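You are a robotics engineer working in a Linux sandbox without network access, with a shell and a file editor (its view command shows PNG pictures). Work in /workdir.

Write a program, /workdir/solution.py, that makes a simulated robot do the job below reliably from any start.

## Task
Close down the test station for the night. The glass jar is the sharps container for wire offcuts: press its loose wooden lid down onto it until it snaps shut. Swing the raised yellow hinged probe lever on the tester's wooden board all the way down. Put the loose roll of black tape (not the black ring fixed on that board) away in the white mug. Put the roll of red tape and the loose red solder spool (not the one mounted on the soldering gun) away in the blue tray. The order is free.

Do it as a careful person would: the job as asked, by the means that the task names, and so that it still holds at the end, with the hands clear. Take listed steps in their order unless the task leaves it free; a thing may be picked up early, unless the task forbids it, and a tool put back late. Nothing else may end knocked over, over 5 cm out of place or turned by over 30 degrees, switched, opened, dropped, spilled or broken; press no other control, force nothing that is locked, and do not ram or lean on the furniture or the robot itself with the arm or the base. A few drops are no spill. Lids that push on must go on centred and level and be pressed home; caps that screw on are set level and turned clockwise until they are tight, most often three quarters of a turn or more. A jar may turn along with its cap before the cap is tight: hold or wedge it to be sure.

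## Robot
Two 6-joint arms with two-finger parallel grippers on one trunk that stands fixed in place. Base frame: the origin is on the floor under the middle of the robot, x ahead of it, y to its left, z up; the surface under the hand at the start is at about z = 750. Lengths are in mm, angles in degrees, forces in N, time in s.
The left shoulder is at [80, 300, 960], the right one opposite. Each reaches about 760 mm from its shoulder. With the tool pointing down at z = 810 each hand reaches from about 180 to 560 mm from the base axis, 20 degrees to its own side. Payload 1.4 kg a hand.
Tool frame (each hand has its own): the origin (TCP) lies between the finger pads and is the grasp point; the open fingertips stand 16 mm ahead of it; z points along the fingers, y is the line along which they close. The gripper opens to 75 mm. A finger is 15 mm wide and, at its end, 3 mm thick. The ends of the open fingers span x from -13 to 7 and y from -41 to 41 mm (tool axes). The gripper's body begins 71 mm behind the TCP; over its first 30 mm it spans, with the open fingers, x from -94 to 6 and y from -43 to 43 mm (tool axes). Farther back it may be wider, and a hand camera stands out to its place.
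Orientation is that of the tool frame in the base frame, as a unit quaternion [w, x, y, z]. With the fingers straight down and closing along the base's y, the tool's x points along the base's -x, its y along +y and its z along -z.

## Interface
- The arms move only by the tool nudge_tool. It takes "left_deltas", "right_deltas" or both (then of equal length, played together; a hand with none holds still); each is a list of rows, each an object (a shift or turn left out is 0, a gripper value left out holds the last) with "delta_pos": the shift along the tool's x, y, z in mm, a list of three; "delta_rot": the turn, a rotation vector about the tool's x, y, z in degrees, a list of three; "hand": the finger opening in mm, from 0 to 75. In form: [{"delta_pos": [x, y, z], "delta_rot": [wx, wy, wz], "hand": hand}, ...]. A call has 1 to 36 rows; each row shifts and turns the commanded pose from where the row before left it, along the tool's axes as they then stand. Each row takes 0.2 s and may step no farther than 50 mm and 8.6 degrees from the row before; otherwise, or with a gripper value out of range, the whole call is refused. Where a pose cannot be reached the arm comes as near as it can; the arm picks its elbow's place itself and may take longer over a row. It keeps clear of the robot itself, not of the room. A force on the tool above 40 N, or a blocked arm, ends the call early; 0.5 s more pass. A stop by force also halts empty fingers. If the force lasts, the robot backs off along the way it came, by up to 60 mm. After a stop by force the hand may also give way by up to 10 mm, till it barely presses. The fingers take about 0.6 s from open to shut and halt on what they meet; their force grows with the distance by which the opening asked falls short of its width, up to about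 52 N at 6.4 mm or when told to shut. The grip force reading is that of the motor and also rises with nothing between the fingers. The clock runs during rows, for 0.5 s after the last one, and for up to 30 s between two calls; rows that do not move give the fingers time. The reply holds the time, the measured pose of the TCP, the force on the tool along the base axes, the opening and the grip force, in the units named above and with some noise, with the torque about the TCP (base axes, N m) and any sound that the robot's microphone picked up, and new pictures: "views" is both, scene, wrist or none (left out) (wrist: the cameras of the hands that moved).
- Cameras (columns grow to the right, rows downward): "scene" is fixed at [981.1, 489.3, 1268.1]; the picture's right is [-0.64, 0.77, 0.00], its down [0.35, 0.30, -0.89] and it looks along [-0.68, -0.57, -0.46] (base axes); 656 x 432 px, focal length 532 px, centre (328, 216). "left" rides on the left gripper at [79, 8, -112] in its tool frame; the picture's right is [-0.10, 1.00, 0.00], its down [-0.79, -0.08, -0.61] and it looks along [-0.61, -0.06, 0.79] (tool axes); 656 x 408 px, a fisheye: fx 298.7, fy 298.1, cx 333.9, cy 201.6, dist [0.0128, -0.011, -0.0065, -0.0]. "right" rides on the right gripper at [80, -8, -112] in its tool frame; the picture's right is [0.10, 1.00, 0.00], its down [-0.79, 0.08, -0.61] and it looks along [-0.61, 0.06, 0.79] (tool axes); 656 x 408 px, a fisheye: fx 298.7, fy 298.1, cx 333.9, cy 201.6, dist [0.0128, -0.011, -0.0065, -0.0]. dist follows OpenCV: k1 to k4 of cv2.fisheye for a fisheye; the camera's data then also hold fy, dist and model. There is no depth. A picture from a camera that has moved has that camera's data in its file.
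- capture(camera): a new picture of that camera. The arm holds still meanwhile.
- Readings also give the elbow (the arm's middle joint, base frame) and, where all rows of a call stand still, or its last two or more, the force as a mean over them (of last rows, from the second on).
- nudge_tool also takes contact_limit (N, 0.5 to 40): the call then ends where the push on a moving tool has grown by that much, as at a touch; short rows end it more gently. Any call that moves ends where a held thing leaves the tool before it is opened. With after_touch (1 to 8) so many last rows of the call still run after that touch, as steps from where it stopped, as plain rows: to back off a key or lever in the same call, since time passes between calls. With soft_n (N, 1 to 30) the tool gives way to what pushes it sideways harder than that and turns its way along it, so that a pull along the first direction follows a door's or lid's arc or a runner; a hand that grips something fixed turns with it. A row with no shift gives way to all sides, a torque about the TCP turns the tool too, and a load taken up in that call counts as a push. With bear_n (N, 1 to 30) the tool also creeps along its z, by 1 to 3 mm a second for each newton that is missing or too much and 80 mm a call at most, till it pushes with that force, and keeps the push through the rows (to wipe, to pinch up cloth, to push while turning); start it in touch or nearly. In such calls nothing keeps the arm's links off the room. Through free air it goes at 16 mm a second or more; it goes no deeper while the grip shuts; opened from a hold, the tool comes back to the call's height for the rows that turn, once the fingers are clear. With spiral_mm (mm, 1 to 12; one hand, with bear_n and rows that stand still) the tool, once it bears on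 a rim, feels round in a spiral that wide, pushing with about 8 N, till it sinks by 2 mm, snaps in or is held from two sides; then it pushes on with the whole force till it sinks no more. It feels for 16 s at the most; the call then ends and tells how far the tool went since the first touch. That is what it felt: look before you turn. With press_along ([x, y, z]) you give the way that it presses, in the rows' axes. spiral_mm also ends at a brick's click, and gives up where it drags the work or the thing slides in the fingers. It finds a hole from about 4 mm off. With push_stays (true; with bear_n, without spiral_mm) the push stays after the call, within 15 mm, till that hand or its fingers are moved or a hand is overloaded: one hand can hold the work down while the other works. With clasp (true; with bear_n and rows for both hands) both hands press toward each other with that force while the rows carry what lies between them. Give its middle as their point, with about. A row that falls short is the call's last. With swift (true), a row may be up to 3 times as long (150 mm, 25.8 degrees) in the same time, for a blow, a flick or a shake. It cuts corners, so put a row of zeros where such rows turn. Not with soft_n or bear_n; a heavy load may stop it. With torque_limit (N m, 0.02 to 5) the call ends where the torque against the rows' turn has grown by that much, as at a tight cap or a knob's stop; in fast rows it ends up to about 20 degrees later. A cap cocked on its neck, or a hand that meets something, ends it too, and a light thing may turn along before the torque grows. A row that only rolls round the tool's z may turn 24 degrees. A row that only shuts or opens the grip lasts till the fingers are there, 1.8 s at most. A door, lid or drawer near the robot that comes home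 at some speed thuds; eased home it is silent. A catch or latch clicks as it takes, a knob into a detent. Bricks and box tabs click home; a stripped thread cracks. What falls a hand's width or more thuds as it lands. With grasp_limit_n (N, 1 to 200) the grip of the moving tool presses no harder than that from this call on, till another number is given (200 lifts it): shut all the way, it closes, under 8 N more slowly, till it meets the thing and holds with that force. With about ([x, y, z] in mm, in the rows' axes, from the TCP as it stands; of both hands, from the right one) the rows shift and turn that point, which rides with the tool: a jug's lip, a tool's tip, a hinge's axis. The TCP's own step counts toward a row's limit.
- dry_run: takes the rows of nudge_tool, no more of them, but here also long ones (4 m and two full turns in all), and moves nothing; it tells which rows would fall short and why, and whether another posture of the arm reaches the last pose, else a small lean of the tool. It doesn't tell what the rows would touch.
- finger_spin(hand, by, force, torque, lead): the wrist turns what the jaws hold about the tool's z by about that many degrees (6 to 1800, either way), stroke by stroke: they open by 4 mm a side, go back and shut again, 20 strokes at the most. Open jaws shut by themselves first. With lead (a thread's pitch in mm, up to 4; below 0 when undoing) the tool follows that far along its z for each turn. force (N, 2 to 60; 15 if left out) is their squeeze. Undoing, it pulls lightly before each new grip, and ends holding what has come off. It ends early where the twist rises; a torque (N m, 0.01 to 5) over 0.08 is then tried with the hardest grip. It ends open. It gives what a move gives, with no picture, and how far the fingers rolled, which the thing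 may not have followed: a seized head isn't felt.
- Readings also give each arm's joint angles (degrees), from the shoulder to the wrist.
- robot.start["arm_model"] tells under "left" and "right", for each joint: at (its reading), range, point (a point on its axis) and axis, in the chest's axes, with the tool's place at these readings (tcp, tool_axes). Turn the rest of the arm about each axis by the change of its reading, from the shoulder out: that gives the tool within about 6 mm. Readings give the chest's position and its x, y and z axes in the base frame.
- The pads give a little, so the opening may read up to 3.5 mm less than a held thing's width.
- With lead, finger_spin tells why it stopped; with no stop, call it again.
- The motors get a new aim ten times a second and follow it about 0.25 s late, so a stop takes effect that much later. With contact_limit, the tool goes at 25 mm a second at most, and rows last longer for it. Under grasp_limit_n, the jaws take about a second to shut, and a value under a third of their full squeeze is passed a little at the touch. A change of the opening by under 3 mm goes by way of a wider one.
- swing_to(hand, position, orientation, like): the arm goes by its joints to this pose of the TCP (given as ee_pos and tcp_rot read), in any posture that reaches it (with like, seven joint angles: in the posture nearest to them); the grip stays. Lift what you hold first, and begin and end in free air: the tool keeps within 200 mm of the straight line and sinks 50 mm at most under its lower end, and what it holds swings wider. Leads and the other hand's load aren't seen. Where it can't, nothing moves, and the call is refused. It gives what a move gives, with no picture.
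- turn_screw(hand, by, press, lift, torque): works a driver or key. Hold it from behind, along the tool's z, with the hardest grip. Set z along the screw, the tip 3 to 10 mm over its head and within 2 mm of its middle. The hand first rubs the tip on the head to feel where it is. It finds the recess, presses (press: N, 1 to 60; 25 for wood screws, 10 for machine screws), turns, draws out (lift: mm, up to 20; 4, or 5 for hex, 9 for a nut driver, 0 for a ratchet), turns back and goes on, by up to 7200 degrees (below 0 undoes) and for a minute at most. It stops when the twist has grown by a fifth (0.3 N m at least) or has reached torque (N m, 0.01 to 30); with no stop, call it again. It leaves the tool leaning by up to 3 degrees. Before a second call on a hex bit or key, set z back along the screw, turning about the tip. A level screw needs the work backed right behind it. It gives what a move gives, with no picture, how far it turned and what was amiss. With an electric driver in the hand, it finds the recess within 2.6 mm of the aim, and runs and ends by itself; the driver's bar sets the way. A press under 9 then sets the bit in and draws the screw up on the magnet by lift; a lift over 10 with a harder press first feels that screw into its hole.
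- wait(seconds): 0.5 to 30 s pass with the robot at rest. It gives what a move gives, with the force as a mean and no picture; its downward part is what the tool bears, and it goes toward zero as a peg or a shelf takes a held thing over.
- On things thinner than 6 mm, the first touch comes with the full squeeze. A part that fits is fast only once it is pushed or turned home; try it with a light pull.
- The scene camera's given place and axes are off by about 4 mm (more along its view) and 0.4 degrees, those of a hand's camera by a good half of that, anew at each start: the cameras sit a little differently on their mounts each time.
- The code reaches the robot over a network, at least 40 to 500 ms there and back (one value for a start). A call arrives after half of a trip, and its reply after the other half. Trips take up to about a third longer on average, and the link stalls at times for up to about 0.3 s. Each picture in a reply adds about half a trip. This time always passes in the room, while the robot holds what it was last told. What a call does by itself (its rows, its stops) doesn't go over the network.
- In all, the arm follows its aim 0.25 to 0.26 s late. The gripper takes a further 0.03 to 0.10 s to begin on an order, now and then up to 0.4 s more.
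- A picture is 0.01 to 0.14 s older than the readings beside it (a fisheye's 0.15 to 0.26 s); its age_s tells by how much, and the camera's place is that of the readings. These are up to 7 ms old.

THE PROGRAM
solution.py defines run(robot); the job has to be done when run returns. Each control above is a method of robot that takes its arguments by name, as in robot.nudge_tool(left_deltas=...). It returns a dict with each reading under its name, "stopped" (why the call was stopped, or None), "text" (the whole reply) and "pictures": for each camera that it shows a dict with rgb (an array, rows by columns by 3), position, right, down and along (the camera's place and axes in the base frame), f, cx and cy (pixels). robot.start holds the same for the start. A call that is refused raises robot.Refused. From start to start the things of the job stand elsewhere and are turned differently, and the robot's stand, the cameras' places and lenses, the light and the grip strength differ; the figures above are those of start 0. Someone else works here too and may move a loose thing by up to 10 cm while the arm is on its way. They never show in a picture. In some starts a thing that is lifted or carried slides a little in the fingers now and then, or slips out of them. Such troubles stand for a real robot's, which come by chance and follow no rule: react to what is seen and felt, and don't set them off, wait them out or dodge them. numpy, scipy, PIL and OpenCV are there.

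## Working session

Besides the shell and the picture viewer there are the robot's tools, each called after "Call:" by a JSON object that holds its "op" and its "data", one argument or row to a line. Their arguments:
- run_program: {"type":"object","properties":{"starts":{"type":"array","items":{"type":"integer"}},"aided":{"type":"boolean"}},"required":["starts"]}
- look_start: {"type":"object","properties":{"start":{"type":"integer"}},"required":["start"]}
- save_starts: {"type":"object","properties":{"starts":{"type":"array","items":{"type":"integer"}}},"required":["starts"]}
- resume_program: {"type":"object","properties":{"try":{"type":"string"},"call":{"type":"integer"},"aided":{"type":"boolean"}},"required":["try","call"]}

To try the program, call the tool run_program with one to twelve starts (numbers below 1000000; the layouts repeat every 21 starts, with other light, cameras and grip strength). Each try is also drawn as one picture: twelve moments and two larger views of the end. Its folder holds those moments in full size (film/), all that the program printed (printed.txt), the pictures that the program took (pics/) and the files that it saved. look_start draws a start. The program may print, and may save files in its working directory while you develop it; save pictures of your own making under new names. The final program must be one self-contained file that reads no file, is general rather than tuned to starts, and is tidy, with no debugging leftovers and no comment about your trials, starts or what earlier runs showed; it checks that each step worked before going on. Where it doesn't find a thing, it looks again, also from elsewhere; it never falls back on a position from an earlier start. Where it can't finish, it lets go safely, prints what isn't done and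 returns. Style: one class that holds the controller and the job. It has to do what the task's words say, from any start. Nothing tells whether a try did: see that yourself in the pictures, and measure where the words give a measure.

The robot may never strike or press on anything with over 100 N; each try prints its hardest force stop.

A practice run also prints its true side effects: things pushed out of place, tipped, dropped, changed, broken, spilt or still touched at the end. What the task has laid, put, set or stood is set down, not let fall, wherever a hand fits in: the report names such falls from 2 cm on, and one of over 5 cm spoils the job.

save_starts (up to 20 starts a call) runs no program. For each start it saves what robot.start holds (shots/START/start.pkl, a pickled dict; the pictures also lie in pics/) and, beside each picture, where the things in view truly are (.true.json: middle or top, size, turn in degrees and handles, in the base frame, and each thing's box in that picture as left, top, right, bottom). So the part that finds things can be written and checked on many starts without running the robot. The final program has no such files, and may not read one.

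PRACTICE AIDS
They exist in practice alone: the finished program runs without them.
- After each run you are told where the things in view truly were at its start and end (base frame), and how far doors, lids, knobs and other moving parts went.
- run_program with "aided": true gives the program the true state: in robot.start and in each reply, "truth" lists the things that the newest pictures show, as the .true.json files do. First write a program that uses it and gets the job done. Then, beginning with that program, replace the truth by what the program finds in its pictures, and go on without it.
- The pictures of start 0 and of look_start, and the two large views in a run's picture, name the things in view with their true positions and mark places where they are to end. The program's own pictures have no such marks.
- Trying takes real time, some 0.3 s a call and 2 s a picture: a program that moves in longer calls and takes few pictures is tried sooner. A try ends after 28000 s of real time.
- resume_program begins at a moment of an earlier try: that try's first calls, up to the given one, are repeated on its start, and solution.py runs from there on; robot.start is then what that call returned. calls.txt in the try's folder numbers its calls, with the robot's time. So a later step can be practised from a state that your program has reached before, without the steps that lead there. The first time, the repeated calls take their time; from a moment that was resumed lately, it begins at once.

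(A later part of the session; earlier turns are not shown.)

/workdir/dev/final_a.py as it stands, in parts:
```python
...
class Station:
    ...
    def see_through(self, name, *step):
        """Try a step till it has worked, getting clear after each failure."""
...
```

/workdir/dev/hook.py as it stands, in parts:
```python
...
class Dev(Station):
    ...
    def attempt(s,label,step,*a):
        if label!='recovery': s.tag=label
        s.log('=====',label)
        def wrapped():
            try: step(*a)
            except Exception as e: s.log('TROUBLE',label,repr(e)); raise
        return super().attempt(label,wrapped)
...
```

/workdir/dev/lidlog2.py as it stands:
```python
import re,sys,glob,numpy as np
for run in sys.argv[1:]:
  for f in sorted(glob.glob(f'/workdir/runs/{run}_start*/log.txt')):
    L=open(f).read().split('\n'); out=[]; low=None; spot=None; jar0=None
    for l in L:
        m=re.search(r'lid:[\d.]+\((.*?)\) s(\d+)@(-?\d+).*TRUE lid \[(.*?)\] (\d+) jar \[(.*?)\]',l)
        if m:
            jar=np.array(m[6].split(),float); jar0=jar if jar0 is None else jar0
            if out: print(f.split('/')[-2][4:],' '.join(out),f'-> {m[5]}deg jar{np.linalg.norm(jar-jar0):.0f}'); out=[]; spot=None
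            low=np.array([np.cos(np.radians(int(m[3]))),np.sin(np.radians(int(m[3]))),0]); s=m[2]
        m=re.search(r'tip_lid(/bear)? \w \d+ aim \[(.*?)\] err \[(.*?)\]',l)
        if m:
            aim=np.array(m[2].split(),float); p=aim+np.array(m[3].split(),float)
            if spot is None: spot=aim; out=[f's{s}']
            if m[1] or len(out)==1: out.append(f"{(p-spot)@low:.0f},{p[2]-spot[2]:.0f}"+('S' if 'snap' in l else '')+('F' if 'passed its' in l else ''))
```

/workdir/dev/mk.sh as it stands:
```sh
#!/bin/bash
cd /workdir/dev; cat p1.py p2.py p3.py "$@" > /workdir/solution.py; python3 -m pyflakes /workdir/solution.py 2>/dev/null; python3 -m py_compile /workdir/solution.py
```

Call:
{"op": "run_program", "data": {
  "starts": [200,201,202,203,204,205,206,207,208,209,210,211]
}}

```text
start 200: the program ran to its end; ended at 241 s after 133 calls; force stops 0; side effects: none; picture: runs/031_start200/film.png
truly, at the start (base frame, mm): glass storage jar middle [495.0, -28.0, 792.0], turned -135.0 degrees; probe lever middle [534.0, -246.0, 823.0], turned to 95.0 degrees (shut 0.0, open 95.0); insulating tape middle [564.0, 152.0, 759.0], turned -29.0 degrees; mug middle [627.0, 44.0, 797.0], turned -97.0 degrees; solder spool middle [459.0, 86.0, 764.0], turned 175.0 degrees; blue tray middle [350.0, -110.0, 765.0], turned -132.0 degrees; insulating tape middle [392.0, 21.0, 759.0], turned -114.0 degrees; led tester cord middle [514.0, -343.0, 776.0]; led tester plug middle [516.0, -460.0, 787.0], turned -135.0 degrees; kitchen scale middle [226.0, -247.0, 759.0], turned -135.0 degrees; fume fan cord middle [576.0, -314.0, 761.0]; fume fan plug middle [445.0, -530.0, 787.0], turned -135.0 degrees; test button middle [625.0, -206.0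, 817.0], slid to -0.0 (shut 0.0, open 4.0); soldering gun plug middle [455.0, 125.0, 665.0], turned -135.0 degrees; lid middle [492.0, -32.0, 844.0], turned -135.0 degrees; voltage dial middle [660.0, -177.0, 820.0], turned to 0.0 degrees (shut -40.0, open 40.0)
truly, at the end (base frame, mm): glass storage jar middle [495.0, -28.0, 792.0], turned -135.0 degrees; probe lever middle [497.0, -209.0, 780.0], turned to -0.0 degrees (shut 0.0, open 95.0); mug middle [627.0, 44.0, 797.0], turned -97.0 degrees; solder spool middle [314.0, -75.0, 768.0], turned -168.0 degrees; blue tray middle [350.0, -110.0, 765.0], turned -132.0 degrees; insulating tape middle [384.0, -133.0, 763.0], turned -120.0 degrees; kitchen scale middle [226.0, -247.0, 759.0], turned -135.0 degrees; led tester cord middle [514.0, -343.0, 776.0]; fume fan plug middle [445.0, -530.0, 787.0], turned -135.0 degrees; led tester plug middle [516.0, -460.0, 787.0], turned -135.0 degrees; fume fan cord middle [576.0, -314.0, 761.0]; test button middle [625.0, -206.0, 817.0], slid to -0.0 (shut 0.0, open 4.0); lid middle [496.0, -28.0, 838.0], turned -138.0 degrees; soldering gun plug middle [455.0, 125.0, 665.0], turned -135.0 degrees; voltage dial middle [660.0, -177.0, 820.0], turned to 0.0 degrees (shut -40.0, open 40.0); soldering gun middle [700.0, 338.0, 766.0], turned -133.0 degrees
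truly, parts that move: probe lever turns from 0 (shut) to 95 (open) degrees: 95 at the start, -0 to 95 on the way, -0 at the end; test button slides from 0 (shut) to 4 (open) mm: -0 at the start, -0 to -0 on the way, -0 at the end; voltage dial turns from -40 (shut) to 40 (open) degrees: 0 at the start, 0 to 0 on the way, 0 at the end; tester power switch slides from 0 (shut) to 12 (open) mm: 0 at the start, 0 to 0 on the way, 0 at the end; pliers handle turns from 0 (shut) to 32 (open) degrees: 17 at the start, 17 to 17 on the way, 17 at the end; second bench drawer unit drawer slides from 0 (shut) to 315 (open) mm: 0 at the start, 0 to 0 on the way, 0 at the end; kitchen scale tare button slides from 0 (shut) to 2 (open) mm: -0 at the start, -0 to -0 on the way, -0 at the end; gun power switch slides from 0 (shut) to 8 (open) mm: 8 at the start, 8 to 8 on the way, 8 at the end
red tape: the red tape has been moved
red tape: left hand out of reach, approached as far as the arm can: row 1 (row 1: the arm would meet the robot's body; short by 13.0 mm and 1.0 degrees)
The test station is closed down.

start 201: the program ran to its end; ended at 237 s after 126 calls; force stops 0; side effects: none; picture: runs/031_start201/film.png
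truly, at the start (base frame, mm): glass storage jar middle [530.0, 7.0, 792.0], turned -135.0 degrees; probe lever middle [570.0, -210.0, 823.0], turned to 95.0 degrees (shut 0.0, open 95.0); insulating tape middle [610.0, 211.0, 759.0], turned -176.0 degrees; mug middle [670.0, 133.0, 797.0], turned 45.0 degrees; solder spool middle [513.0, 123.0, 764.0], turned -22.0 degrees; blue tray middle [385.0, -74.0, 765.0], turned -132.0 degrees; insulating tape middle [416.0, 77.0, 759.0], turned -112.0 degrees; led tester cord middle [550.0, -308.0, 776.0]; kitchen scale middle [262.0, -212.0, 759.0], turned -135.0 degrees; led tester plug middle [552.0, -424.0, 787.0], turned -135.0 degrees; fume fan plug middle [481.0, -495.0, 787.0], turned -135.0 degrees; fume fan cord middle [612.0, -279.0, 761.0]; soldering gun plug middle [490.0, 160.0, 665.0], turned -135.0 degrees; test button middle [660.0, -171.0, 817.0], slid to -0.0 (shut 0.0, open 4.0); lid middle [527.0, 3.0, 844.0], turned -135.0 degrees; voltage dial middle [696.0, -141.0, 820.0], turned to 0.0 degrees (shut -40.0, open 40.0)
truly, at the end (base frame, mm): glass storage jar middle [531.0, 7.0, 792.0], turned -135.0 degrees; probe lever middle [532.0, -173.0, 780.0], turned to -0.0 degrees (shut 0.0, open 95.0); mug middle [670.0, 133.0, 797.0], turned 45.0 degrees; solder spool middle [349.0, -43.0, 768.0], turned 10.0 degrees; blue tray middle [381.0, -79.0, 765.0], turned -132.0 degrees; insulating tape middle [415.0, -105.0, 763.0], turned -128.0 degrees; kitchen scale middle [262.0, -212.0, 759.0], turned -135.0 degrees; kitchen scale tare button middle [162.0, -190.0, 769.0], slid to -0.0 (shut 0.0, open 2.0); fume fan plug middle [481.0, -495.0, 787.0], turned -135.0 degrees; led tester cord middle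 [550.0, -308.0, 776.0]; led tester plug middle [552.0, -424.0, 787.0], turned -135.0 degrees; fume fan cord middle [612.0, -279.0, 761.0]; soldering gun plug middle [490.0, 160.0, 665.0], turned -135.0 degrees; lid middle [531.0, 8.0, 838.0], turned -136.0 degrees; test button middle [660.0, -171.0, 817.0], slid to -0.0 (shut 0.0, open 4.0)
truly, parts that move: probe lever turns from 0 (shut) to 95 (open) degrees: 95 at the start, 0 to 95 on the way, -0 at the end; test button slides from 0 (shut) to 4 (open) mm: -0 at the start, -0 to -0 on the way, -0 at the end; voltage dial turns from -40 (shut) to 40 (open) degrees: 0 at the start, 0 to 0 on the way, 0 at the end; top bench drawer unit drawer slides from 0 (shut) to 315 (open) mm: 0 at the start, 0 to 0 on the way, 0 at the end; kitchen scale tare button slides from 0 (shut) to 2 (open) mm: -0 at the start, -0 to -0 on the way, -0 at the end; tester power switch slides from 0 (shut) to 12 (open) mm: 0 at the start, 0 to 0 on the way, 0 at the end; pliers handle turns from 0 (shut) to 32 (open) degrees: 17 at the start, 17 to 17 on the way, 17 at the end; gun power switch slides from 0 (shut) to 8 (open) mm: 8 at the start, 8 to 8 on the way, 8 at the end
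The test station is closed down.

start 202: the program ran to its end; ended at 357 s after 178 calls; force stops 0; side effects: none; picture: runs/031_start202/film.png
truly, at the start (base frame, mm): glass storage jar middle [495.0, -28.0, 792.0], turned -135.0 degrees; probe lever middle [534.0, -246.0, 823.0], turned to 95.0 degrees (shut 0.0, open 95.0); insulating tape middle [561.0, 159.0, 759.0], turned -30.0 degrees; mug middle [635.0, 98.0, 797.0], turned 45.0 degrees; solder spool middle [429.0, 109.0, 764.0], turned 123.0 degrees; blue tray middle [366.0, -144.0, 765.0], turned -140.0 degrees; insulating tape middle [383.0, 13.0, 759.0], turned 41.0 degrees; soldering gun plug middle [455.0, 125.0, 665.0], turned -135.0 degrees; gun power switch middle [664.0, 307.0, 786.0], slid to 8.0 (shut 0.0, open 8.0); kitchen scale middle [226.0, -247.0, 759.0], turned -135.0 degrees; soldering gun middle [700.0, 338.0, 766.0], turned -133.0 degrees; lid middle [492.0, -32.0, 844.0], turned -135.0 degrees; long-nose pliers middle [722.0, 234.0, 755.0], turned -162.0 degrees; solder feed trigger middle [718.0, 385.0, 763.0], slid to -0.0 (shut 0.0, open 9.0); short wire middle [491.0, -24.0, 756.0], turned -135.0 degrees; pliers handle middle [719.0, 199.0, 755.0], turned to 17.0 degrees (shut 0.0, open 32.0)
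truly, at the end (base frame, mm): glass storage jar middle [496.0, -28.0, 792.0], turned -135.0 degrees; probe lever middle [497.0, -209.0, 780.0], turned to -0.0 degrees (shut 0.0, open 95.0); mug middle [635.0, 98.0, 797.0], turned 45.0 degrees; solder spool middle [334.0, -113.0, 768.0], turned 93.0 degrees; blue tray middle [363.0, -148.0, 765.0], turned -140.0 degrees; insulating tape middle [391.0, -178.0, 763.0], turned -44.0 degrees; kitchen scale middle [226.0, -247.0, 759.0], turned -135.0 degrees; led tester cord middle [514.0, -343.0, 776.0]; fume fan plug middle [445.0, -530.0, 787.0], turned -135.0 degrees; led tester plug middle [516.0, -460.0, 787.0], turned -135.0 degrees; fume fan cord middle [576.0, -314.0, 761.0]; test button middle [625.0, -206.0, 817.0], slid to -0.0 (shut 0.0, open 4.0); lid middle [496.0, -28.0, 837.0], turned -135.0 degrees; soldering gun plug middle [455.0, 125.0, 665.0], turned -135.0 degrees; gun power switch middle [664.0, 307.0, 786.0], slid to 8.0 (shut 0.0, open 8.0); voltage dial middle [660.0, -177.0, 820.0], turned to 0.0 degrees (shut -40.0, open 40.0)
truly, parts that move: probe lever turns from 0 (shut) to 95 (open) degrees: 95 at the start, -0 to 95 on the way, -0 at the end; gun power switch slides from 0 (shut) to 8 (open) mm: 8 at the start, 8 to 8 on the way, 8 at the end; solder feed trigger slides from 0 (shut) to 9 (open) mm: -0 at the start, -0 to -0 on the way, -0 at the end; pliers handle turns from 0 (shut) to 32 (open) degrees: 17 at the start, 17 to 17 on the way, 17 at the end; test button slides from 0 (shut) to 4 (open) mm: -0 at the start, -0 to -0 on the way, -0 at the end; voltage dial turns from -40 (shut) to 40 (open) degrees: 0 at the start, 0 to 0 on the way, 0 at the end; tester power switch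 slides from 0 (shut) to 12 (open) mm: 0 at the start, 0 to 0 on the way, 0 at the end; kitchen scale tare button slides from 0 (shut) to 2 (open) mm: -0 at the start, -0 to -0 on the way, -0 at the end
lid: the lid is still askew
red tape: the red tape has been moved
spool: stopped in row 13 (left hand): the held thing left the tool; the commanded pose is now the measured one
The test station is closed down.

start 203: the program ran to its end; ended at 223 s after 119 calls; force stops 0; side effects: none; picture: runs/031_start203/film.png
truly, at the start (base frame, mm): glass storage jar middle [495.0, -28.0, 792.0], turned -135.0 degrees; probe lever middle [534.0, -246.0, 823.0], turned to 95.0 degrees (shut 0.0, open 95.0); insulating tape middle [535.0, 146.0, 759.0], turned 128.0 degrees; mug middle [613.0, 64.0, 797.0], turned 135.0 degrees; solder spool middle [460.0, 106.0, 764.0], turned -135.0 degrees; blue tray middle [350.0, -110.0, 765.0], turned -132.0 degrees; insulating tape middle [395.0, 54.0, 759.0], turned -140.0 degrees; soldering gun plug middle [455.0, 125.0, 665.0], turned -135.0 degrees; gun power switch middle [664.0, 307.0, 786.0], slid to 8.0 (shut 0.0, open 8.0); kitchen scale middle [226.0, -247.0, 759.0], turned -135.0 degrees; soldering gun middle [700.0, 338.0, 766.0], turned -133.0 degrees; lid middle [492.0, -32.0, 844.0], turned -135.0 degrees; long-nose pliers middle [722.0, 234.0, 755.0], turned -162.0 degrees; short wire middle [491.0, -24.0, 756.0], turned -135.0 degrees; pliers handle middle [719.0, 199.0, 755.0], turned to 17.0 degrees (shut 0.0, open 32.0); short wire middle [499.0, -32.0, 756.0], turned -135.0 degrees
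truly, at the end (base frame, mm): glass storage jar middle [495.0, -28.0, 792.0], turned -135.0 degrees; probe lever middle [497.0, -209.0, 780.0], turned to -0.0 degrees (shut 0.0, open 95.0); mug middle [613.0, 64.0, 797.0], turned 135.0 degrees; solder spool middle [311.0, -76.0, 768.0], turned 180.0 degrees; blue tray middle [350.0, -110.0, 765.0], turned -132.0 degrees; insulating tape middle [381.0, -141.0, 763.0], turned 140.0 degrees; kitchen scale middle [226.0, -247.0, 759.0], turned -135.0 degrees; led tester cord middle [514.0, -343.0, 776.0]; fume fan plug middle [445.0, -530.0, 787.0], turned -135.0 degrees; led tester plug middle [516.0, -460.0, 787.0], turned -135.0 degrees; fume fan cord middle [576.0, -314.0, 761.0]; test button middle [625.0, -206.0, 817.0], slid to -0.0 (shut 0.0, open 4.0); lid middle [495.0, -28.0, 838.0], turned -136.0 degrees; soldering gun plug middle [455.0, 125.0, 665.0], turned -135.0 degrees; gun power switch middle [664.0, 307.0, 786.0], slid to 8.0 (shut 0.0, open 8.0); voltage dial middle [660.0, -177.0, 820.0], turned to 0.0 degrees (shut -40.0, open 40.0)
truly, parts that move: probe lever turns from 0 (shut) to 95 (open) degrees: 95 at the start, -0 to 95 on the way, -0 at the end; gun power switch slides from 0 (shut) to 8 (open) mm: 8 at the start, 8 to 8 on the way, 8 at the end; pliers handle turns from 0 (shut) to 32 (open) degrees: 17 at the start, 17 to 17 on the way, 17 at the end; test button slides from 0 (shut) to 4 (open) mm: -0 at the start, -0 to -0 on the way, -0 at the end; voltage dial turns from -40 (shut) to 40 (open) degrees: 0 at the start, 0 to 0 on the way, 0 at the end; tester power switch slides from 0 (shut) to 12 (open) mm: 0 at the start, 0 to 0 on the way, 0 at the end
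The test station is closed down.

start 204: the program ran to its end; ended at 271 s after 147 calls; force stops 0; side effects: none; picture: runs/031_start204/film.png
truly, at the start (base frame, mm): glass storage jar middle [530.0, -64.0, 792.0], turned -135.0 degrees; probe lever middle [570.0, -281.0, 823.0], turned to 95.0 degrees (shut 0.0, open 95.0); insulating tape middle [617.0, 172.0, 759.0], turned -51.0 degrees; mug middle [656.0, 7.0, 797.0], turned -37.0 degrees; solder spool middle [523.0, 112.0, 764.0], turned -107.0 degrees; blue tray middle [356.0, -118.0, 765.0], turned -122.0 degrees; insulating tape middle [433.0, 4.0, 759.0], turned -101.0 degrees; kitchen scale tare button middle [162.0, -261.0, 769.0], slid to -0.0 (shut 0.0, open 2.0); kitchen scale middle [262.0, -283.0, 759.0], turned -135.0 degrees; lid middle [527.0, -67.0, 844.0], turned -135.0 degrees
truly, at the end (base frame, mm): glass storage jar middle [556.0, -53.0, 792.0], turned -135.0 degrees; probe lever middle [532.0, -244.0, 780.0], turned to -0.0 degrees (shut 0.0, open 95.0); mug middle [656.0, 7.0, 797.0], turned -37.0 degrees; solder spool middle [392.0, -137.0, 768.0], turned -138.0 degrees; blue tray middle [356.0, -118.0, 765.0], turned -122.0 degrees; insulating tape middle [317.0, -91.0, 763.0], turned -120.0 degrees; kitchen scale middle [262.0, -283.0, 759.0], turned -135.0 degrees; kitchen scale tare button middle [162.0, -261.0, 769.0], slid to -0.0 (shut 0.0, open 2.0); led tester cord middle [550.0, -379.0, 776.0]; fume fan plug middle [481.0, -566.0, 787.0], turned -135.0 degrees; led tester plug middle [552.0, -495.0, 787.0], turned -135.0 degrees; fume fan cord middle [612.0, -350.0, 761.0]; lid middle [556.0, -53.0, 838.0], turned -132.0 degrees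; test button middle [660.0, -242.0, 817.0], slid to -0.0 (shut 0.0, open 4.0); soldering gun plug middle [490.0, 90.0, 665.0], turned -135.0 degrees; voltage dial middle [696.0, -212.0, 820.0], turned to 0.0 degrees (shut -40.0, open 40.0)
truly, parts that move: probe lever turns from 0 (shut) to 95 (open) degrees: 95 at the start, -0 to 95 on the way, -0 at the end; kitchen scale tare button slides from 0 (shut) to 2 (open) mm: -0 at the start, -0 to -0 on the way, -0 at the end; test button slides from 0 (shut) to 4 (open) mm: -0 at the start, -0 to -0 on the way, -0 at the end; voltage dial turns from -40 (shut) to 40 (open) degrees: 0 at the start, 0 to 0 on the way, 0 at the end; tester power switch slides from 0 (shut) to 12 (open) mm: 0 at the start, 0 to 0 on the way, 0 at the end; pliers handle turns from 0 (shut) to 32 (open) degrees: 17 at the start, 17 to 17 on the way, 17 at the end; top bench drawer unit drawer slides from 0 (shut) to 315 (open) mm: 0 at the start, 0 to 0 on the way, 0 at the end; gun power switch slides from 0 (shut) to 8 (open) mm: 8 at the start, 8 to 8 on the way, 8 at the end
lid: the lid is still askew
The test station is closed down.

start 205: the program ran to its end; ended at 231 s after 122 calls; force stops 0; side effects: none; picture: runs/031_start205/film.png
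truly, at the start (base frame, mm): glass storage jar middle [495.0, -28.0, 792.0], turned -135.0 degrees; probe lever middle [534.0, -246.0, 823.0], turned to 95.0 degrees (shut 0.0, open 95.0); insulating tape middle [547.0, 132.0, 759.0], turned -45.0 degrees; mug middle [646.0, 81.0, 797.0], turned 137.0 degrees; solder spool middle [448.0, 118.0, 764.0], turned -59.0 degrees; blue tray middle [313.0, -76.0, 765.0], turned -146.0 degrees; insulating tape middle [368.0, 52.0, 759.0], turned 137.0 degrees; led tester cord middle [514.0, -343.0, 776.0]; kitchen scale middle [226.0, -247.0, 759.0], turned -135.0 degrees; fume fan cord middle [576.0, -314.0, 761.0]; led tester plug middle [516.0, -460.0, 787.0], turned -135.0 degrees; fume fan plug middle [445.0, -530.0, 787.0], turned -135.0 degrees; test button middle [625.0, -206.0, 817.0], slid to -0.0 (shut 0.0, open 4.0); gun power switch middle [664.0, 307.0, 786.0], slid to 8.0 (shut 0.0, open 8.0); soldering gun plug middle [455.0, 125.0, 665.0], turned -135.0 degrees; lid middle [492.0, -32.0, 844.0], turned -135.0 degrees
truly, at the end (base frame, mm): glass storage jar middle [495.0, -28.0, 792.0], turned -135.0 degrees; probe lever middle [497.0, -209.0, 780.0], turned to -0.0 degrees (shut 0.0, open 95.0); mug middle [646.0, 81.0, 797.0], turned 137.0 degrees; solder spool middle [282.0, -37.0, 768.0], turned -103.0 degrees; blue tray middle [307.0, -80.0, 765.0], turned -146.0 degrees; insulating tape middle [332.0, -114.0, 763.0], turned 45.0 degrees; kitchen scale middle [226.0, -247.0, 759.0], turned -135.0 degrees; led tester cord middle [514.0, -343.0, 776.0]; fume fan plug middle [445.0, -530.0, 787.0], turned -135.0 degrees; led tester plug middle [516.0, -460.0, 787.0], turned -135.0 degrees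; fume fan cord middle [576.0, -314.0, 761.0]; test button middle [625.0, -206.0, 817.0], slid to -0.0 (shut 0.0, open 4.0); lid middle [495.0, -28.0, 838.0], turned -135.0 degrees; soldering gun plug middle [455.0, 125.0, 665.0], turned -135.0 degrees; gun power switch middle [664.0, 307.0, 786.0], slid to 8.0 (shut 0.0, open 8.0); voltage dial middle [660.0, -177.0, 820.0], turned to 0.0 degrees (shut -40.0, open 40.0)
truly, parts that move: probe lever turns from 0 (shut) to 95 (open) degrees: 95 at the start, 0 to 95 on the way, -0 at the end; test button slides from 0 (shut) to 4 (open) mm: -0 at the start, -0 to -0 on the way, -0 at the end; gun power switch slides from 0 (shut) to 8 (open) mm: 8 at the start, 8 to 8 on the way, 8 at the end; voltage dial turns from -40 (shut) to 40 (open) degrees: 0 at the start, 0 to 0 on the way, 0 at the end; tester power switch slides from 0 (shut) to 12 (open) mm: 0 at the start, 0 to 0 on the way, 0 at the end; pliers handle turns from 0 (shut) to 32 (open) degrees: 17 at the start, 17 to 17 on the way, 17 at the end; fan switch slides from 0 (shut) to 12 (open) mm: 0 at the start, 0 to 0 on the way, 0 at the end
The test station is closed down.

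start 206: the program ran to its end; ended at 209 s after 115 calls; force stops 0; side effects: none; picture: runs/031_start206/film.png
truly, at the start (base frame, mm): glass storage jar middle [530.0, -64.0, 792.0], turned -135.0 degrees; probe lever middle [570.0, -281.0, 823.0], turned to 95.0 degrees (shut 0.0, open 95.0); insulating tape middle [595.0, 130.0, 759.0], turned 153.0 degrees; mug middle [665.0, 20.0, 797.0], turned 62.0 degrees; solder spool middle [499.0, 54.0, 764.0], turned -159.0 degrees; blue tray middle [385.0, -145.0, 765.0], turned -132.0 degrees; insulating tape middle [436.0, -5.0, 759.0], turned 35.0 degrees; kitchen scale middle [262.0, -283.0, 759.0], turned -135.0 degrees; kitchen scale tare button middle [162.0, -261.0, 769.0], slid to -0.0 (shut 0.0, open 2.0); lid middle [527.0, -67.0, 844.0], turned -135.0 degrees; led tester cord middle [550.0, -379.0, 776.0]
truly, at the end (base frame, mm): glass storage jar middle [530.0, -64.0, 792.0], turned -135.0 degrees; probe lever middle [532.0, -244.0, 780.0], turned to -0.0 degrees (shut 0.0, open 95.0); mug middle [665.0, 20.0, 797.0], turned 62.0 degrees; solder spool middle [350.0, -112.0, 768.0], turned -140.0 degrees; blue tray middle [385.0, -145.0, 765.0], turned -132.0 degrees; insulating tape middle [416.0, -173.0, 763.0], turned 21.0 degrees; kitchen scale middle [262.0, -283.0, 759.0], turned -135.0 degrees; kitchen scale tare button middle [162.0, -261.0, 769.0], slid to -0.0 (shut 0.0, open 2.0); led tester cord middle [550.0, -379.0, 776.0]; fume fan plug middle [481.0, -566.0, 787.0], turned -135.0 degrees; led tester plug middle [552.0, -495.0, 787.0], turned -135.0 degrees; lid middle [531.0, -63.0, 838.0], turned -135.0 degrees; fume fan cord middle [612.0, -350.0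, 761.0]; test button middle [660.0, -242.0, 817.0], slid to -0.0 (shut 0.0, open 4.0); soldering gun plug middle [490.0, 90.0, 665.0], turned -135.0 degrees
truly, parts that move: probe lever turns from 0 (shut) to 95 (open) degrees: 95 at the start, -0 to 95 on the way, -0 at the end; kitchen scale tare button slides from 0 (shut) to 2 (open) mm: -0 at the start, -0 to -0 on the way, -0 at the end; test button slides from 0 (shut) to 4 (open) mm: -0 at the start, -0 to -0 on the way, -0 at the end; voltage dial turns from -40 (shut) to 40 (open) degrees: 0 at the start, 0 to 0 on the way, 0 at the end; tester power switch slides from 0 (shut) to 12 (open) mm: 0 at the start, 0 to 0 on the way, 0 at the end; top bench drawer unit drawer slides from 0 (shut) to 315 (open) mm: 0 at the start, 0 to 0 on the way, 0 at the end; pliers handle turns from 0 (shut) to 32 (open) degrees: 17 at the start, 17 to 17 on the way, 17 at the end; gun power switch slides from 0 (shut) to 8 (open) mm: 8 at the start, 8 to 8 on the way, 8 at the end
The test station is closed down.

start 207: the program ran to its end; ended at 233 s after 130 calls; force stops 0; side effects: none; picture: runs/031_start207/film.png
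truly, at the start (base frame, mm): glass storage jar middle [495.0, -28.0, 792.0], turned -135.0 degrees; probe lever middle [534.0, -246.0, 823.0], turned to 95.0 degrees (shut 0.0, open 95.0); insulating tape middle [560.0, 164.0, 759.0], turned -43.0 degrees; mug middle [641.0, 34.0, 797.0], turned -113.0 degrees; solder spool middle [450.0, 123.0, 764.0], turned 71.0 degrees; blue tray middle [315.0, -83.0, 765.0], turned 53.0 degrees; insulating tape middle [402.0, 30.0, 759.0], turned 36.0 degrees; led tester cord middle [514.0, -343.0, 776.0]; led tester plug middle [516.0, -460.0, 787.0], turned -135.0 degrees; fume fan cord middle [576.0, -314.0, 761.0]; kitchen scale middle [226.0, -247.0, 759.0], turned -135.0 degrees; fume fan plug middle [445.0, -530.0, 787.0], turned -135.0 degrees; test button middle [625.0, -206.0, 817.0], slid to -0.0 (shut 0.0, open 4.0); soldering gun plug middle [455.0, 125.0, 665.0], turned -135.0 degrees; gun power switch middle [664.0, 307.0, 786.0], slid to 8.0 (shut 0.0, open 8.0); lid middle [492.0, -32.0, 844.0], turned -135.0 degrees
truly, at the end (base frame, mm): glass storage jar middle [495.0, -28.0, 792.0], turned -135.0 degrees; probe lever middle [497.0, -209.0, 780.0], turned to -0.0 degrees (shut 0.0, open 95.0); mug middle [641.0, 34.0, 797.0], turned -113.0 degrees; solder spool middle [278.0, -52.0, 768.0], turned 22.0 degrees; blue tray middle [315.0, -83.0, 765.0], turned 53.0 degrees; insulating tape middle [352.0, -109.0, 763.0], turned 22.0 degrees; kitchen scale middle [226.0, -247.0, 759.0], turned -135.0 degrees; led tester cord middle [514.0, -343.0, 776.0]; fume fan plug middle [445.0, -530.0, 787.0], turned -135.0 degrees; led tester plug middle [516.0, -460.0, 787.0], turned -135.0 degrees; fume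 fan cord middle [576.0, -314.0, 761.0]; test button middle [625.0, -206.0, 817.0], slid to -0.0 (shut 0.0, open 4.0); lid middle [495.0, -28.0, 838.0], turned -136.0 degrees; soldering gun plug middle [455.0, 125.0, 665.0], turned -135.0 degrees; gun power switch middle [664.0, 307.0, 786.0], slid to 8.0 (shut 0.0, open 8.0); voltage dial middle [660.0, -177.0, 820.0], turned to 0.0 degrees (shut -40.0, open 40.0)
truly, parts that move: probe lever turns from 0 (shut) to 95 (open) degrees: 95 at the start, -0 to 95 on the way, -0 at the end; test button slides from 0 (shut) to 4 (open) mm: -0 at the start, -0 to -0 on the way, -0 at the end; gun power switch slides from 0 (shut) to 8 (open) mm: 8 at the start, 8 to 8 on the way, 8 at the end; voltage dial turns from -40 (shut) to 40 (open) degrees: 0 at the start, 0 to 0 on the way, 0 at the end; tester power switch slides from 0 (shut) to 12 (open) mm: 0 at the start, 0 to 0 on the way, 0 at the end; top bench drawer unit drawer slides from 0 (shut) to 315 (open) mm: 0 at the start, 0 to 0 on the way, 0 at the end; pliers handle turns from 0 (shut) to 32 (open) degrees: 17 at the start, 17 to 17 on the way, 17 at the end
red tape: the red tape has been moved
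The test station is closed down.

start 208: the program ran to its end; ended at 224 s after 123 calls; force stops 0; side effects: none; picture: runs/031_start208/film.png
truly, at the start (base frame, mm): glass storage jar middle [495.0, -28.0, 792.0], turned -135.0 degrees; probe lever middle [534.0, -246.0, 823.0], turned to 95.0 degrees (shut 0.0, open 95.0); insulating tape middle [566.0, 177.0, 759.0], turned 160.0 degrees; mug middle [625.0, 32.0, 797.0], turned 17.0 degrees; solder spool middle [447.0, 119.0, 764.0], turned 174.0 degrees; blue tray middle [350.0, -110.0, 765.0], turned -132.0 degrees; insulating tape middle [368.0, 44.0, 759.0], turned -138.0 degrees; led tester cord middle [514.0, -343.0, 776.0]; led tester plug middle [516.0, -460.0, 787.0], turned -135.0 degrees; fume fan cord middle [576.0, -314.0, 761.0]; kitchen scale middle [226.0, -247.0, 759.0], turned -135.0 degrees; fume fan plug middle [445.0, -530.0, 787.0], turned -135.0 degrees; test button middle [625.0, -206.0, 817.0], slid to -0.0 (shut 0.0, open 4.0); soldering gun plug middle [455.0, 125.0, 665.0], turned -135.0 degrees; lid middle [492.0, -32.0, 844.0], turned -135.0 degrees; voltage dial middle [660.0, -177.0, 820.0], turned to 0.0 degrees (shut -40.0, open 40.0)
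truly, at the end (base frame, mm): glass storage jar middle [495.0, -28.0, 792.0], turned -135.0 degrees; probe lever middle [497.0, -209.0, 780.0], turned to -0.0 degrees (shut 0.0, open 95.0); mug middle [625.0, 32.0, 797.0], turned 17.0 degrees; solder spool middle [313.0, -75.0, 768.0], turned 134.0 degrees; blue tray middle [350.0, -106.0, 765.0], turned -130.0 degrees; insulating tape middle [379.0, -130.0, 763.0], turned 141.0 degrees; kitchen scale middle [226.0, -247.0, 759.0], turned -135.0 degrees; led tester cord middle [514.0, -343.0, 776.0]; led tester plug middle [516.0, -460.0, 787.0], turned -135.0 degrees; fume fan plug middle [445.0, -530.0, 787.0], turned -135.0 degrees; fume fan cord middle [576.0, -314.0, 761.0]; test button middle [625.0, -206.0, 817.0], slid to -0.0 (shut 0.0, open 4.0); lid middle [495.0, -28.0, 838.0], turned -136.0 degrees; soldering gun plug middle [455.0, 125.0, 665.0], turned -135.0 degrees; voltage dial middle [660.0, -177.0, 820.0], turned to 0.0 degrees (shut -40.0, open 40.0); soldering gun middle [700.0, 338.0, 766.0], turned -133.0 degrees
truly, parts that move: probe lever turns from 0 (shut) to 95 (open) degrees: 95 at the start, -0 to 95 on the way, -0 at the end; test button slides from 0 (shut) to 4 (open) mm: -0 at the start, -0 to -0 on the way, -0 at the end; voltage dial turns from -40 (shut) to 40 (open) degrees: 0 at the start, 0 to 0 on the way, 0 at the end; tester power switch slides from 0 (shut) to 12 (open) mm: 0 at the start, 0 to 0 on the way, 0 at the end; gun power switch slides from 0 (shut) to 8 (open) mm: 8 at the start, 8 to 8 on the way, 8 at the end; pliers handle turns from 0 (shut) to 32 (open) degrees: 17 at the start, 17 to 17 on the way, 17 at the end
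The test station is closed down.

start 209: the program ran to its end; ended at 246 s after 119 calls; force stops 0; side effects: none; picture: runs/031_start209/film.png
truly, at the start (base frame, mm): glass storage jar middle [495.0, -28.0, 792.0], turned -135.0 degrees; probe lever middle [534.0, -246.0, 823.0], turned to 95.0 degrees (shut 0.0, open 95.0); insulating tape middle [537.0, 170.0, 759.0], turned -135.0 degrees; mug middle [612.0, 56.0, 797.0], turned -177.0 degrees; solder spool middle [490.0, 103.0, 764.0], turned -162.0 degrees; blue tray middle [365.0, -109.0, 765.0], turned 43.0 degrees; insulating tape middle [412.0, 37.0, 759.0], turned -25.0 degrees; led tester cord middle [514.0, -343.0, 776.0]; led tester plug middle [516.0, -460.0, 787.0], turned -135.0 degrees; kitchen scale middle [226.0, -247.0, 759.0], turned -135.0 degrees; fume fan cord middle [576.0, -314.0, 761.0]; fume fan plug middle [445.0, -530.0, 787.0], turned -135.0 degrees; test button middle [625.0, -206.0, 817.0], slid to -0.0 (shut 0.0, open 4.0); soldering gun plug middle [455.0, 125.0, 665.0], turned -135.0 degrees; lid middle [492.0, -32.0, 844.0], turned -135.0 degrees; voltage dial middle [660.0, -177.0, 820.0], turned to 0.0 degrees (shut -40.0, open 40.0)
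truly, at the end (base frame, mm): glass storage jar middle [495.0, -29.0, 792.0], turned -135.0 degrees; probe lever middle [497.0, -209.0, 780.0], turned to -0.0 degrees (shut 0.0, open 95.0); mug middle [612.0, 56.0, 797.0], turned -177.0 degrees; solder spool middle [334.0, -75.0, 768.0], turned 138.0 degrees; blue tray middle [365.0, -109.0, 765.0], turned 43.0 degrees; insulating tape middle [397.0, -140.0, 763.0], turned -41.0 degrees; kitchen scale middle [226.0, -247.0, 759.0], turned -135.0 degrees; led tester cord middle [514.0, -343.0, 776.0]; fume fan plug middle [445.0, -530.0, 787.0], turned -135.0 degrees; led tester plug middle [516.0, -460.0, 787.0], turned -135.0 degrees; fume fan cord middle [576.0, -314.0, 761.0]; lid middle [497.0, -29.0, 843.0], turned -124.0 degrees; test button middle [625.0, -206.0, 817.0], slid to -0.0 (shut 0.0, open 4.0); soldering gun plug middle [455.0, 125.0, 665.0], turned -135.0 degrees; voltage dial middle [660.0, -177.0, 820.0], turned to 0.0 degrees (shut -40.0, open 40.0); soldering gun middle [700.0, 338.0, 766.0], turned -133.0 degrees
truly, parts that move: probe lever turns from 0 (shut) to 95 (open) degrees: 95 at the start, -0 to 95 on the way, -0 at the end; test button slides from 0 (shut) to 4 (open) mm: -0 at the start, -0 to -0 on the way, -0 at the end; voltage dial turns from -40 (shut) to 40 (open) degrees: 0 at the start, 0 to 0 on the way, 0 at the end; tester power switch slides from 0 (shut) to 12 (open) mm: 0 at the start, 0 to 0 on the way, 0 at the end; pliers handle turns from 0 (shut) to 32 (open) degrees: 17 at the start, 17 to 17 on the way, 17 at the end; kitchen scale tare button slides from 0 (shut) to 2 (open) mm: -0 at the start, -0 to -0 on the way, -0 at the end; gun power switch slides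 from 0 (shut) to 8 (open) mm: 8 at the start, 8 to 8 on the way, 8 at the end
lid: the lid is still askew
lid: it is out of reach
lid: it is out of reach
lid: it is out of reach
lid: it is out of reach
lid: it is out of reach
lid: it is out of reach
lid: it is out of reach
Not done: lid

start 210: the program ran to its end; ended at 212 s after 121 calls; force stops 0; side effects: none; picture: runs/031_start210/film.png
truly, at the start (base frame, mm): glass storage jar middle [530.0, -64.0, 792.0], turned -135.0 degrees; probe lever middle [570.0, -281.0, 823.0], turned to 95.0 degrees (shut 0.0, open 95.0); insulating tape middle [590.0, 133.0, 759.0], turned 76.0 degrees; mug middle [658.0, 6.0, 797.0], turned 146.0 degrees; solder spool middle [506.0, 86.0, 764.0], turned -76.0 degrees; blue tray middle [385.0, -145.0, 765.0], turned -132.0 degrees; insulating tape middle [405.0, 11.0, 759.0], turned 130.0 degrees; kitchen scale middle [262.0, -283.0, 759.0], turned -135.0 degrees; led tester cord middle [550.0, -379.0, 776.0]; fume fan cord middle [612.0, -350.0, 761.0]; led tester plug middle [552.0, -495.0, 787.0], turned -135.0 degrees; lid middle [527.0, -67.0, 844.0], turned -135.0 degrees; test button middle [660.0, -242.0, 817.0], slid to -0.0 (shut 0.0, open 4.0); fume fan plug middle [481.0, -566.0, 787.0], turned -135.0 degrees; short wire middle [535.0, -68.0, 756.0], turned -135.0 degrees; short wire middle [526.0, -59.0, 756.0], turned -135.0 degrees
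truly, at the end (base frame, mm): glass storage jar middle [531.0, -63.0, 792.0], turned -135.0 degrees; probe lever middle [532.0, -244.0, 780.0], turned to -0.0 degrees (shut 0.0, open 95.0); mug middle [658.0, 6.0, 797.0], turned 146.0 degrees; solder spool middle [346.0, -111.0, 768.0], turned -101.0 degrees; blue tray middle [385.0, -145.0, 765.0], turned -132.0 degrees; insulating tape middle [417.0, -172.0, 763.0], turned 47.0 degrees; kitchen scale middle [262.0, -283.0, 759.0], turned -135.0 degrees; kitchen scale tare button middle [162.0, -261.0, 769.0], slid to -0.0 (shut 0.0, open 2.0); led tester cord middle [550.0, -379.0, 776.0]; fume fan plug middle [481.0, -566.0, 787.0], turned -135.0 degrees; led tester plug middle [552.0, -495.0, 787.0], turned -135.0 degrees; lid middle [531.0, -63.0, 838.0], turned -135.0 degrees; fume fan cord middle [612.0, -350.0, 761.0]; test button middle [660.0, -242.0, 817.0], slid to -0.0 (shut 0.0, open 4.0); voltage dial middle [696.0, -212.0, 820.0], turned to 0.0 degrees (shut -40.0, open 40.0); soldering gun plug middle [490.0, 90.0, 665.0], turned -135.0 degrees
truly, parts that move: probe lever turns from 0 (shut) to 95 (open) degrees: 95 at the start, 0 to 95 on the way, -0 at the end; test button slides from 0 (shut) to 4 (open) mm: -0 at the start, -0 to -0 on the way, -0 at the end; voltage dial turns from -40 (shut) to 40 (open) degrees: 0 at the start, 0 to 0 on the way, 0 at the end; kitchen scale tare button slides from 0 (shut) to 2 (open) mm: -0 at the start, -0 to -0 on the way, -0 at the end; tester power switch slides from 0 (shut) to 12 (open) mm: 0 at the start, 0 to 0 on the way, 0 at the end; top bench drawer unit drawer slides from 0 (shut) to 315 (open) mm: 0 at the start, 0 to 0 on the way, 0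 at the end; gun power switch slides from 0 (shut) to 8 (open) mm: 8 at the start, 8 to 8 on the way, 8 at the end; pliers handle turns from 0 (shut) to 32 (open) degrees: 17 at the start, 17 to 17 on the way, 17 at the end
The test station is closed down.

start 211: the program ran to its end; ended at 216 s after 125 calls; force stops 0; side effects: none; picture: runs/031_start211/film.png
truly, at the start (base frame, mm): glass storage jar middle [495.0, -28.0, 792.0], turned -135.0 degrees; probe lever middle [534.0, -246.0, 823.0], turned to 95.0 degrees (shut 0.0, open 95.0); insulating tape middle [571.0, 159.0, 759.0], turned -49.0 degrees; mug middle [615.0, 37.0, 797.0], turned 151.0 degrees; solder spool middle [453.0, 99.0, 764.0], turned -76.0 degrees; blue tray middle [333.0, -101.0, 765.0], turned -139.0 degrees; insulating tape middle [372.0, 49.0, 759.0], turned -125.0 degrees; soldering gun plug middle [455.0, 125.0, 665.0], turned -135.0 degrees; gun power switch middle [664.0, 307.0, 786.0], slid to 8.0 (shut 0.0, open 8.0); kitchen scale middle [226.0, -247.0, 759.0], turned -135.0 degrees; kitchen scale tare button middle [127.0, -226.0, 769.0], slid to -0.0 (shut 0.0, open 2.0); soldering gun middle [700.0, 338.0, 766.0], turned -133.0 degrees; lid middle [492.0, -32.0, 844.0], turned -135.0 degrees; long-nose pliers middle [722.0, 234.0, 755.0], turned -162.0 degrees; short wire middle [491.0, -24.0, 756.0], turned -135.0 degrees; pliers handle middle [719.0, 199.0, 755.0], turned to 17.0 degrees (shut 0.0, open 32.0)
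truly, at the end (base frame, mm): glass storage jar middle [495.0, -28.0, 792.0], turned -135.0 degrees; probe lever middle [497.0, -209.0, 780.0], turned to -0.0 degrees (shut 0.0, open 95.0); mug middle [615.0, 37.0, 797.0], turned 151.0 degrees; solder spool middle [298.0, -70.0, 768.0], turned -134.0 degrees; blue tray middle [330.0, -107.0, 765.0], turned -139.0 degrees; insulating tape middle [361.0, -138.0, 763.0], turned -140.0 degrees; kitchen scale middle [226.0, -247.0, 759.0], turned -135.0 degrees; kitchen scale tare button middle [127.0, -226.0, 769.0], slid to -0.0 (shut 0.0, open 2.0); led tester cord middle [514.0, -343.0, 776.0]; fume fan plug middle [445.0, -530.0, 787.0], turned -135.0 degrees; led tester plug middle [516.0, -460.0, 787.0], turned -135.0 degrees; fume fan cord middle [576.0, -314.0, 761.0]; lid middle [495.0, -28.0, 838.0], turned -138.0 degrees; test button middle [625.0, -206.0, 817.0], slid to -0.0 (shut 0.0, open 4.0); soldering gun plug middle [455.0, 125.0, 665.0], turned -135.0 degrees; gun power switch middle [664.0, 307.0, 786.0], slid to 8.0 (shut 0.0, open 8.0)
truly, parts that move: probe lever turns from 0 (shut) to 95 (open) degrees: 95 at the start, -0 to 95 on the way, -0 at the end; gun power switch slides from 0 (shut) to 8 (open) mm: 8 at the start, 8 to 8 on the way, 8 at the end; kitchen scale tare button slides from 0 (shut) to 2 (open) mm: -0 at the start, -0 to -0 on the way, -0 at the end; pliers handle turns from 0 (shut) to 32 (open) degrees: 17 at the start, 17 to 17 on the way, 17 at the end; test button slides from 0 (shut) to 4 (open) mm: -0 at the start, -0 to -0 on the way, -0 at the end; voltage dial turns from -40 (shut) to 40 (open) degrees: 0 at the start, 0 to 0 on the way, 0 at the end; tester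 power switch slides from 0 (shut) to 12 (open) mm: 0 at the start, 0 to 0 on the way, 0 at the end; top bench drawer unit drawer slides from 0 (shut) to 315 (open) mm: 0 at the start, 0 to 0 on the way, 0 at the end
The test station is closed down.
```

```bash
cd /workdir/dev; cat > e12.py <<'E'
def run(robot):
    s=Dev(robot); s.attempt('survey',s.inspect); s.see_through('lid',s.close_lid)
E
./mk.sh hook.py e12.py; ls ../runs/031_start209/pics | head -30 | tr '\n' ' '
```

```text
000_left.json 000_left.png 000_right.json 000_right.png 000_scene.json 000_scene.png 005_right.json 005_right.png 010_left.json 010_left.png 013_scene.json 013_scene.png 017_right.json 017_right.png 019_right.json 019_right.png 033_right.json 033_right.png 036_scene.json 036_scene.png 037_scene.json 037_scene.png 038_scene.json 038_scene.png 042_right.json 042_right.png 046_right.json 046_right.png 056_right.json 056_right.png 
```

Call:
{"op": "run_program", "data": {
  "starts": [209,204],
  "aided": true
}}

```text
start 209: the program ran to its end; ended at 71 s after 41 calls; force stops 0; side effects: none; picture: runs/032_start209/film.png
truly, at the start (base frame, mm): glass storage jar middle [495.0, -28.0, 792.0], turned -135.0 degrees; probe lever middle [534.0, -246.0, 823.0], turned to 95.0 degrees (shut 0.0, open 95.0); insulating tape middle [537.0, 170.0, 759.0], turned -135.0 degrees; mug middle [612.0, 56.0, 797.0], turned -177.0 degrees; solder spool middle [490.0, 103.0, 764.0], turned -162.0 degrees; blue tray middle [365.0, -109.0, 765.0], turned 43.0 degrees; insulating tape middle [412.0, 37.0, 759.0], turned -25.0 degrees; led tester cord middle [514.0, -343.0, 776.0]; led tester plug middle [516.0, -460.0, 787.0], turned -135.0 degrees; kitchen scale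 middle [226.0, -247.0, 759.0], turned -135.0 degrees; fume fan cord middle [576.0, -314.0, 761.0]; fume fan plug middle [445.0, -530.0, 787.0], turned -135.0 degrees; test button middle [625.0, -206.0, 817.0], slid to -0.0 (shut 0.0, open 4.0); soldering gun plug middle [455.0, 125.0, 665.0], turned -135.0 degrees; lid middle [492.0, -32.0, 844.0], turned -135.0 degrees; voltage dial middle [660.0, -177.0, 820.0], turned to 0.0 degrees (shut -40.0, open 40.0)
truly, at the end (base frame, mm): glass storage jar middle [495.0, -28.0, 792.0], turned -135.0 degrees; probe lever middle [534.0, -246.0, 823.0], turned to 95.0 degrees (shut 0.0, open 95.0); insulating tape middle [537.0, 170.0, 759.0], turned -135.0 degrees; mug middle [612.0, 56.0, 797.0], turned -177.0 degrees; solder spool middle [490.0, 103.0, 764.0], turned -162.0 degrees; blue tray middle [365.0, -109.0, 765.0], turned 43.0 degrees; insulating tape middle [412.0, 37.0, 759.0], turned -25.0 degrees; lid middle [495.0, -28.0, 838.0], turned -136.0 degrees; test button middle [625.0, -206.0, 817.0], slid to -0.0 (shut 0.0, open 4.0); voltage dial middle [660.0, -177.0, 820.0], turned to 0.0 degrees (shut -40.0, open 40.0); tester power switch middle [700.0, -134.0, 818.0], slid to 0.0 (shut 0.0, open 12.0); soldering gun plug middle [455.0, 125.0, 665.0], turned -135.0 degrees; fume fan cord middle [576.0, -314.0, 761.0]; led tester cord middle [514.0, -343.0, 776.0]; kitchen scale middle [226.0, -247.0, 759.0], turned -135.0 degrees; steel wool middle [771.0, 99.0, 768.0], turned -135.0 degrees
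truly, parts that move: probe lever turns from 0 (shut) to 95 (open) degrees: 95 at the start, 95 to 95 on the way, 95 at the end; test button slides from 0 (shut) to 4 (open) mm: -0 at the start, -0 to -0 on the way, -0 at the end; voltage dial turns from -40 (shut) to 40 (open) degrees: 0 at the start, 0 to 0 on the way, 0 at the end; tester power switch slides from 0 (shut) to 12 (open) mm: 0 at the start, 0 to 0 on the way, 0 at the end

start 204: the program ran to its end; ended at 70 s after 42 calls; force stops 1, the hardest at 40 N; side effects: none; picture: runs/032_start204/film.png
truly, at the start (base frame, mm): glass storage jar middle [530.0, -64.0, 792.0], turned -135.0 degrees; probe lever middle [570.0, -281.0, 823.0], turned to 95.0 degrees (shut 0.0, open 95.0); insulating tape middle [617.0, 172.0, 759.0], turned -51.0 degrees; mug middle [656.0, 7.0, 797.0], turned -37.0 degrees; solder spool middle [523.0, 112.0, 764.0], turned -107.0 degrees; blue tray middle [356.0, -118.0, 765.0], turned -122.0 degrees; insulating tape middle [433.0, 4.0, 759.0], turned -101.0 degrees; kitchen scale tare button middle [162.0, -261.0, 769.0], slid to -0.0 (shut 0.0, open 2.0); kitchen scale middle [262.0, -283.0, 759.0], turned -135.0 degrees; lid middle [527.0, -67.0, 844.0], turned -135.0 degrees
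truly, at the end (base frame, mm): glass storage jar middle [530.0, -63.0, 792.0], turned -135.0 degrees; probe lever middle [570.0, -281.0, 823.0], turned to 95.0 degrees (shut 0.0, open 95.0); insulating tape middle [617.0, 172.0, 759.0], turned -51.0 degrees; mug middle [656.0, 7.0, 797.0], turned -37.0 degrees; solder spool middle [523.0, 112.0, 764.0], turned -107.0 degrees; blue tray middle [356.0, -118.0, 765.0], turned -122.0 degrees; insulating tape middle [433.0, 4.0, 759.0], turned -101.0 degrees; lid middle [530.0, -63.0, 837.0], turned -133.0 degrees; test button middle [660.0, -242.0, 817.0], slid to -0.0 (shut 0.0, open 4.0); voltage dial middle [696.0, -212.0, 820.0], turned to 0.0 degrees (shut -40.0, open 40.0); tester power switch middle [735.0, -170.0, 818.0], slid to 0.0 (shut 0.0, open 12.0); soldering gun plug middle [490.0, 90.0, 665.0], turned -135.0 degrees; fume fan cord middle [612.0, -350.0, 761.0]; led tester cord middle [550.0, -379.0, 776.0]; kitchen scale middle [262.0, -283.0, 759.0], turned -135.0 degrees; steel wool middle [806.0, 64.0, 768.0], turned -135.0 degrees
truly, parts that move: probe lever turns from 0 (shut) to 95 (open) degrees: 95 at the start, 95 to 95 on the way, 95 at the end; kitchen scale tare button slides from 0 (shut) to 2 (open) mm: -0 at the start, -0 to -0 on the way, -0 at the end; test button slides from 0 (shut) to 4 (open) mm: -0 at the start, -0 to -0 on the way, -0 at the end; voltage dial turns from -40 (shut) to 40 (open) degrees: 0 at the start, 0 to 0 on the way, 0 at the end; tester power switch slides from 0 (shut) to 12 (open) mm: 0 at the start, 0 to 0 on the way, 0 at the end
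lid: stopped in row 2 (right hand): the force on the tool passed its limit at 40 N (the readings are from after the stop); the commanded pose is now the measured one
```

```bash
cd /workdir/dev; python3 lidlog2.py 032; grep -h "TRUE" ../runs/032_start209/log.txt | sed 's/LOOK \([0-9]*\).*lid:/LOOK \1 lid:/; s/tray:[^ ]* //; s/lever:[^ ]* //' | head -6
```

```text
start204 s19 1,3 -2,1 -5,-1 -4,-1 -4,-1 -3,-1 -2,-1 -0,-1 3,-6F -> 0deg jar1
start209 s19 2,4 -4,-0 -3,-1 -1,-1 -0,-0 -0,-0 -0,0 3,-10 -> 0deg jar0
[19] LOOK 3 lid:0.84(-4,-3,-1) s21@45 TRUE lid [492. -32. 844.] 19 jar [495. -28. 792.]
[25] LOOK 4 lid:0.68(-1,2,-1) s19@47 TRUE lid [492. -32. 844.] 19 jar [495. -28. 792.]
[29] LOOK 5 lid:0.67(-0,3,-1) s19@45 TRUE lid [492. -32. 844.] 19 jar [495. -28. 792.]
[51] LOOK 6 lid:0.61(2,3,0) s1@8 TRUE lid [495. -28. 838.] 0 jar [495. -28. 792.]
[56] LOOK 7 lid:0.51(2,3,0) s2@20 TRUE lid [495. -28. 838.] 0 jar [495. -28. 792.]
[70] LOOK 8 lid:0.60(2,3,0) s2@10 TRUE lid [495. -28. 838.] 0 jar [495. -28. 792.]
```

```bash
cd /workdir/runs; sed -n '19,34p' 031_start209/calls.txt | tr '\n' ';'; echo; sed -n '18,70p' 031_start204/calls.txt | sed 's/ s nudge_tool//' | tr '\n' ';'; ls 031_start209 031_start209/film; cd ../dev; python3 - <<'E'
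import cv2,numpy as np,glob
ims=[cv2.imread(f)[:300,170:490] for f in ('../runs/031_start209/pics/019_right.png','../runs/031_start209/pics/033_right.png')]+[cv2.imread(f)[:300,170:490] for f in sorted(glob.glob('../runs/031_start204/pics/*_right.png'))[3:6]]
cv2.imwrite('z.png',np.hstack(ims))
E
```

```text
19 39.1 s nudge_tool;20 40.7 s nudge_tool;21 42.2 s nudge_tool;22 43.5 s nudge_tool;23 45.3 s nudge_tool;24 46.4 s nudge_tool;25 48.5 s nudge_tool;26 49.0 s capture;27 55.1 s nudge_tool;28 55.5 s capture;29 57.1 s capture;30 58.5 s capture;31 60.9 s nudge_tool;32 64.0 s nudge_tool;33 64.4 s capture;34 68.0 s nudge_tool;
18 35.4;19 36.4;20 37.8;21 39.0;22 40.2;23 41.5;24 42.7;25 43.9;26 45.1;27 46.3;28 47.5;29 48.7;30 49.9;31 51.8;32 52.8;33 55.0;34 55.3 s capture;35 60.7;36 61.0 s capture;37 63.0;38 66.4;39 66.7 s capture;40 70.1;41 70.4 s capture;42 74.6;43 75.6;44 77.4;45 78.4;46 79.8;47 81.2;48 82.4;49 83.6;50 84.9;51 86.1;52 87.3;53 88.5;54 89.7;55 91.0;56 92.2;57 93.4;58 94.6;59 96.4;60 97.4;61 99.0;62 99.3 s capture;63 103.0;64 103.3 s capture;65 107.2;66 108.6;67 109.8;68 110.8;69 112.1;70 113.4;031_start209:
calls.txt
film
film.png
pics
printed.txt
solution.py

031_start209/film:
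00_0s.png
01_19s.png
02_39s.png
03_55s.png
04_64s.png
05_90s.png
06_113s.png
07_146s.png
08_174s.png
09_211s.png
10_228s.png
11_246s.png
```

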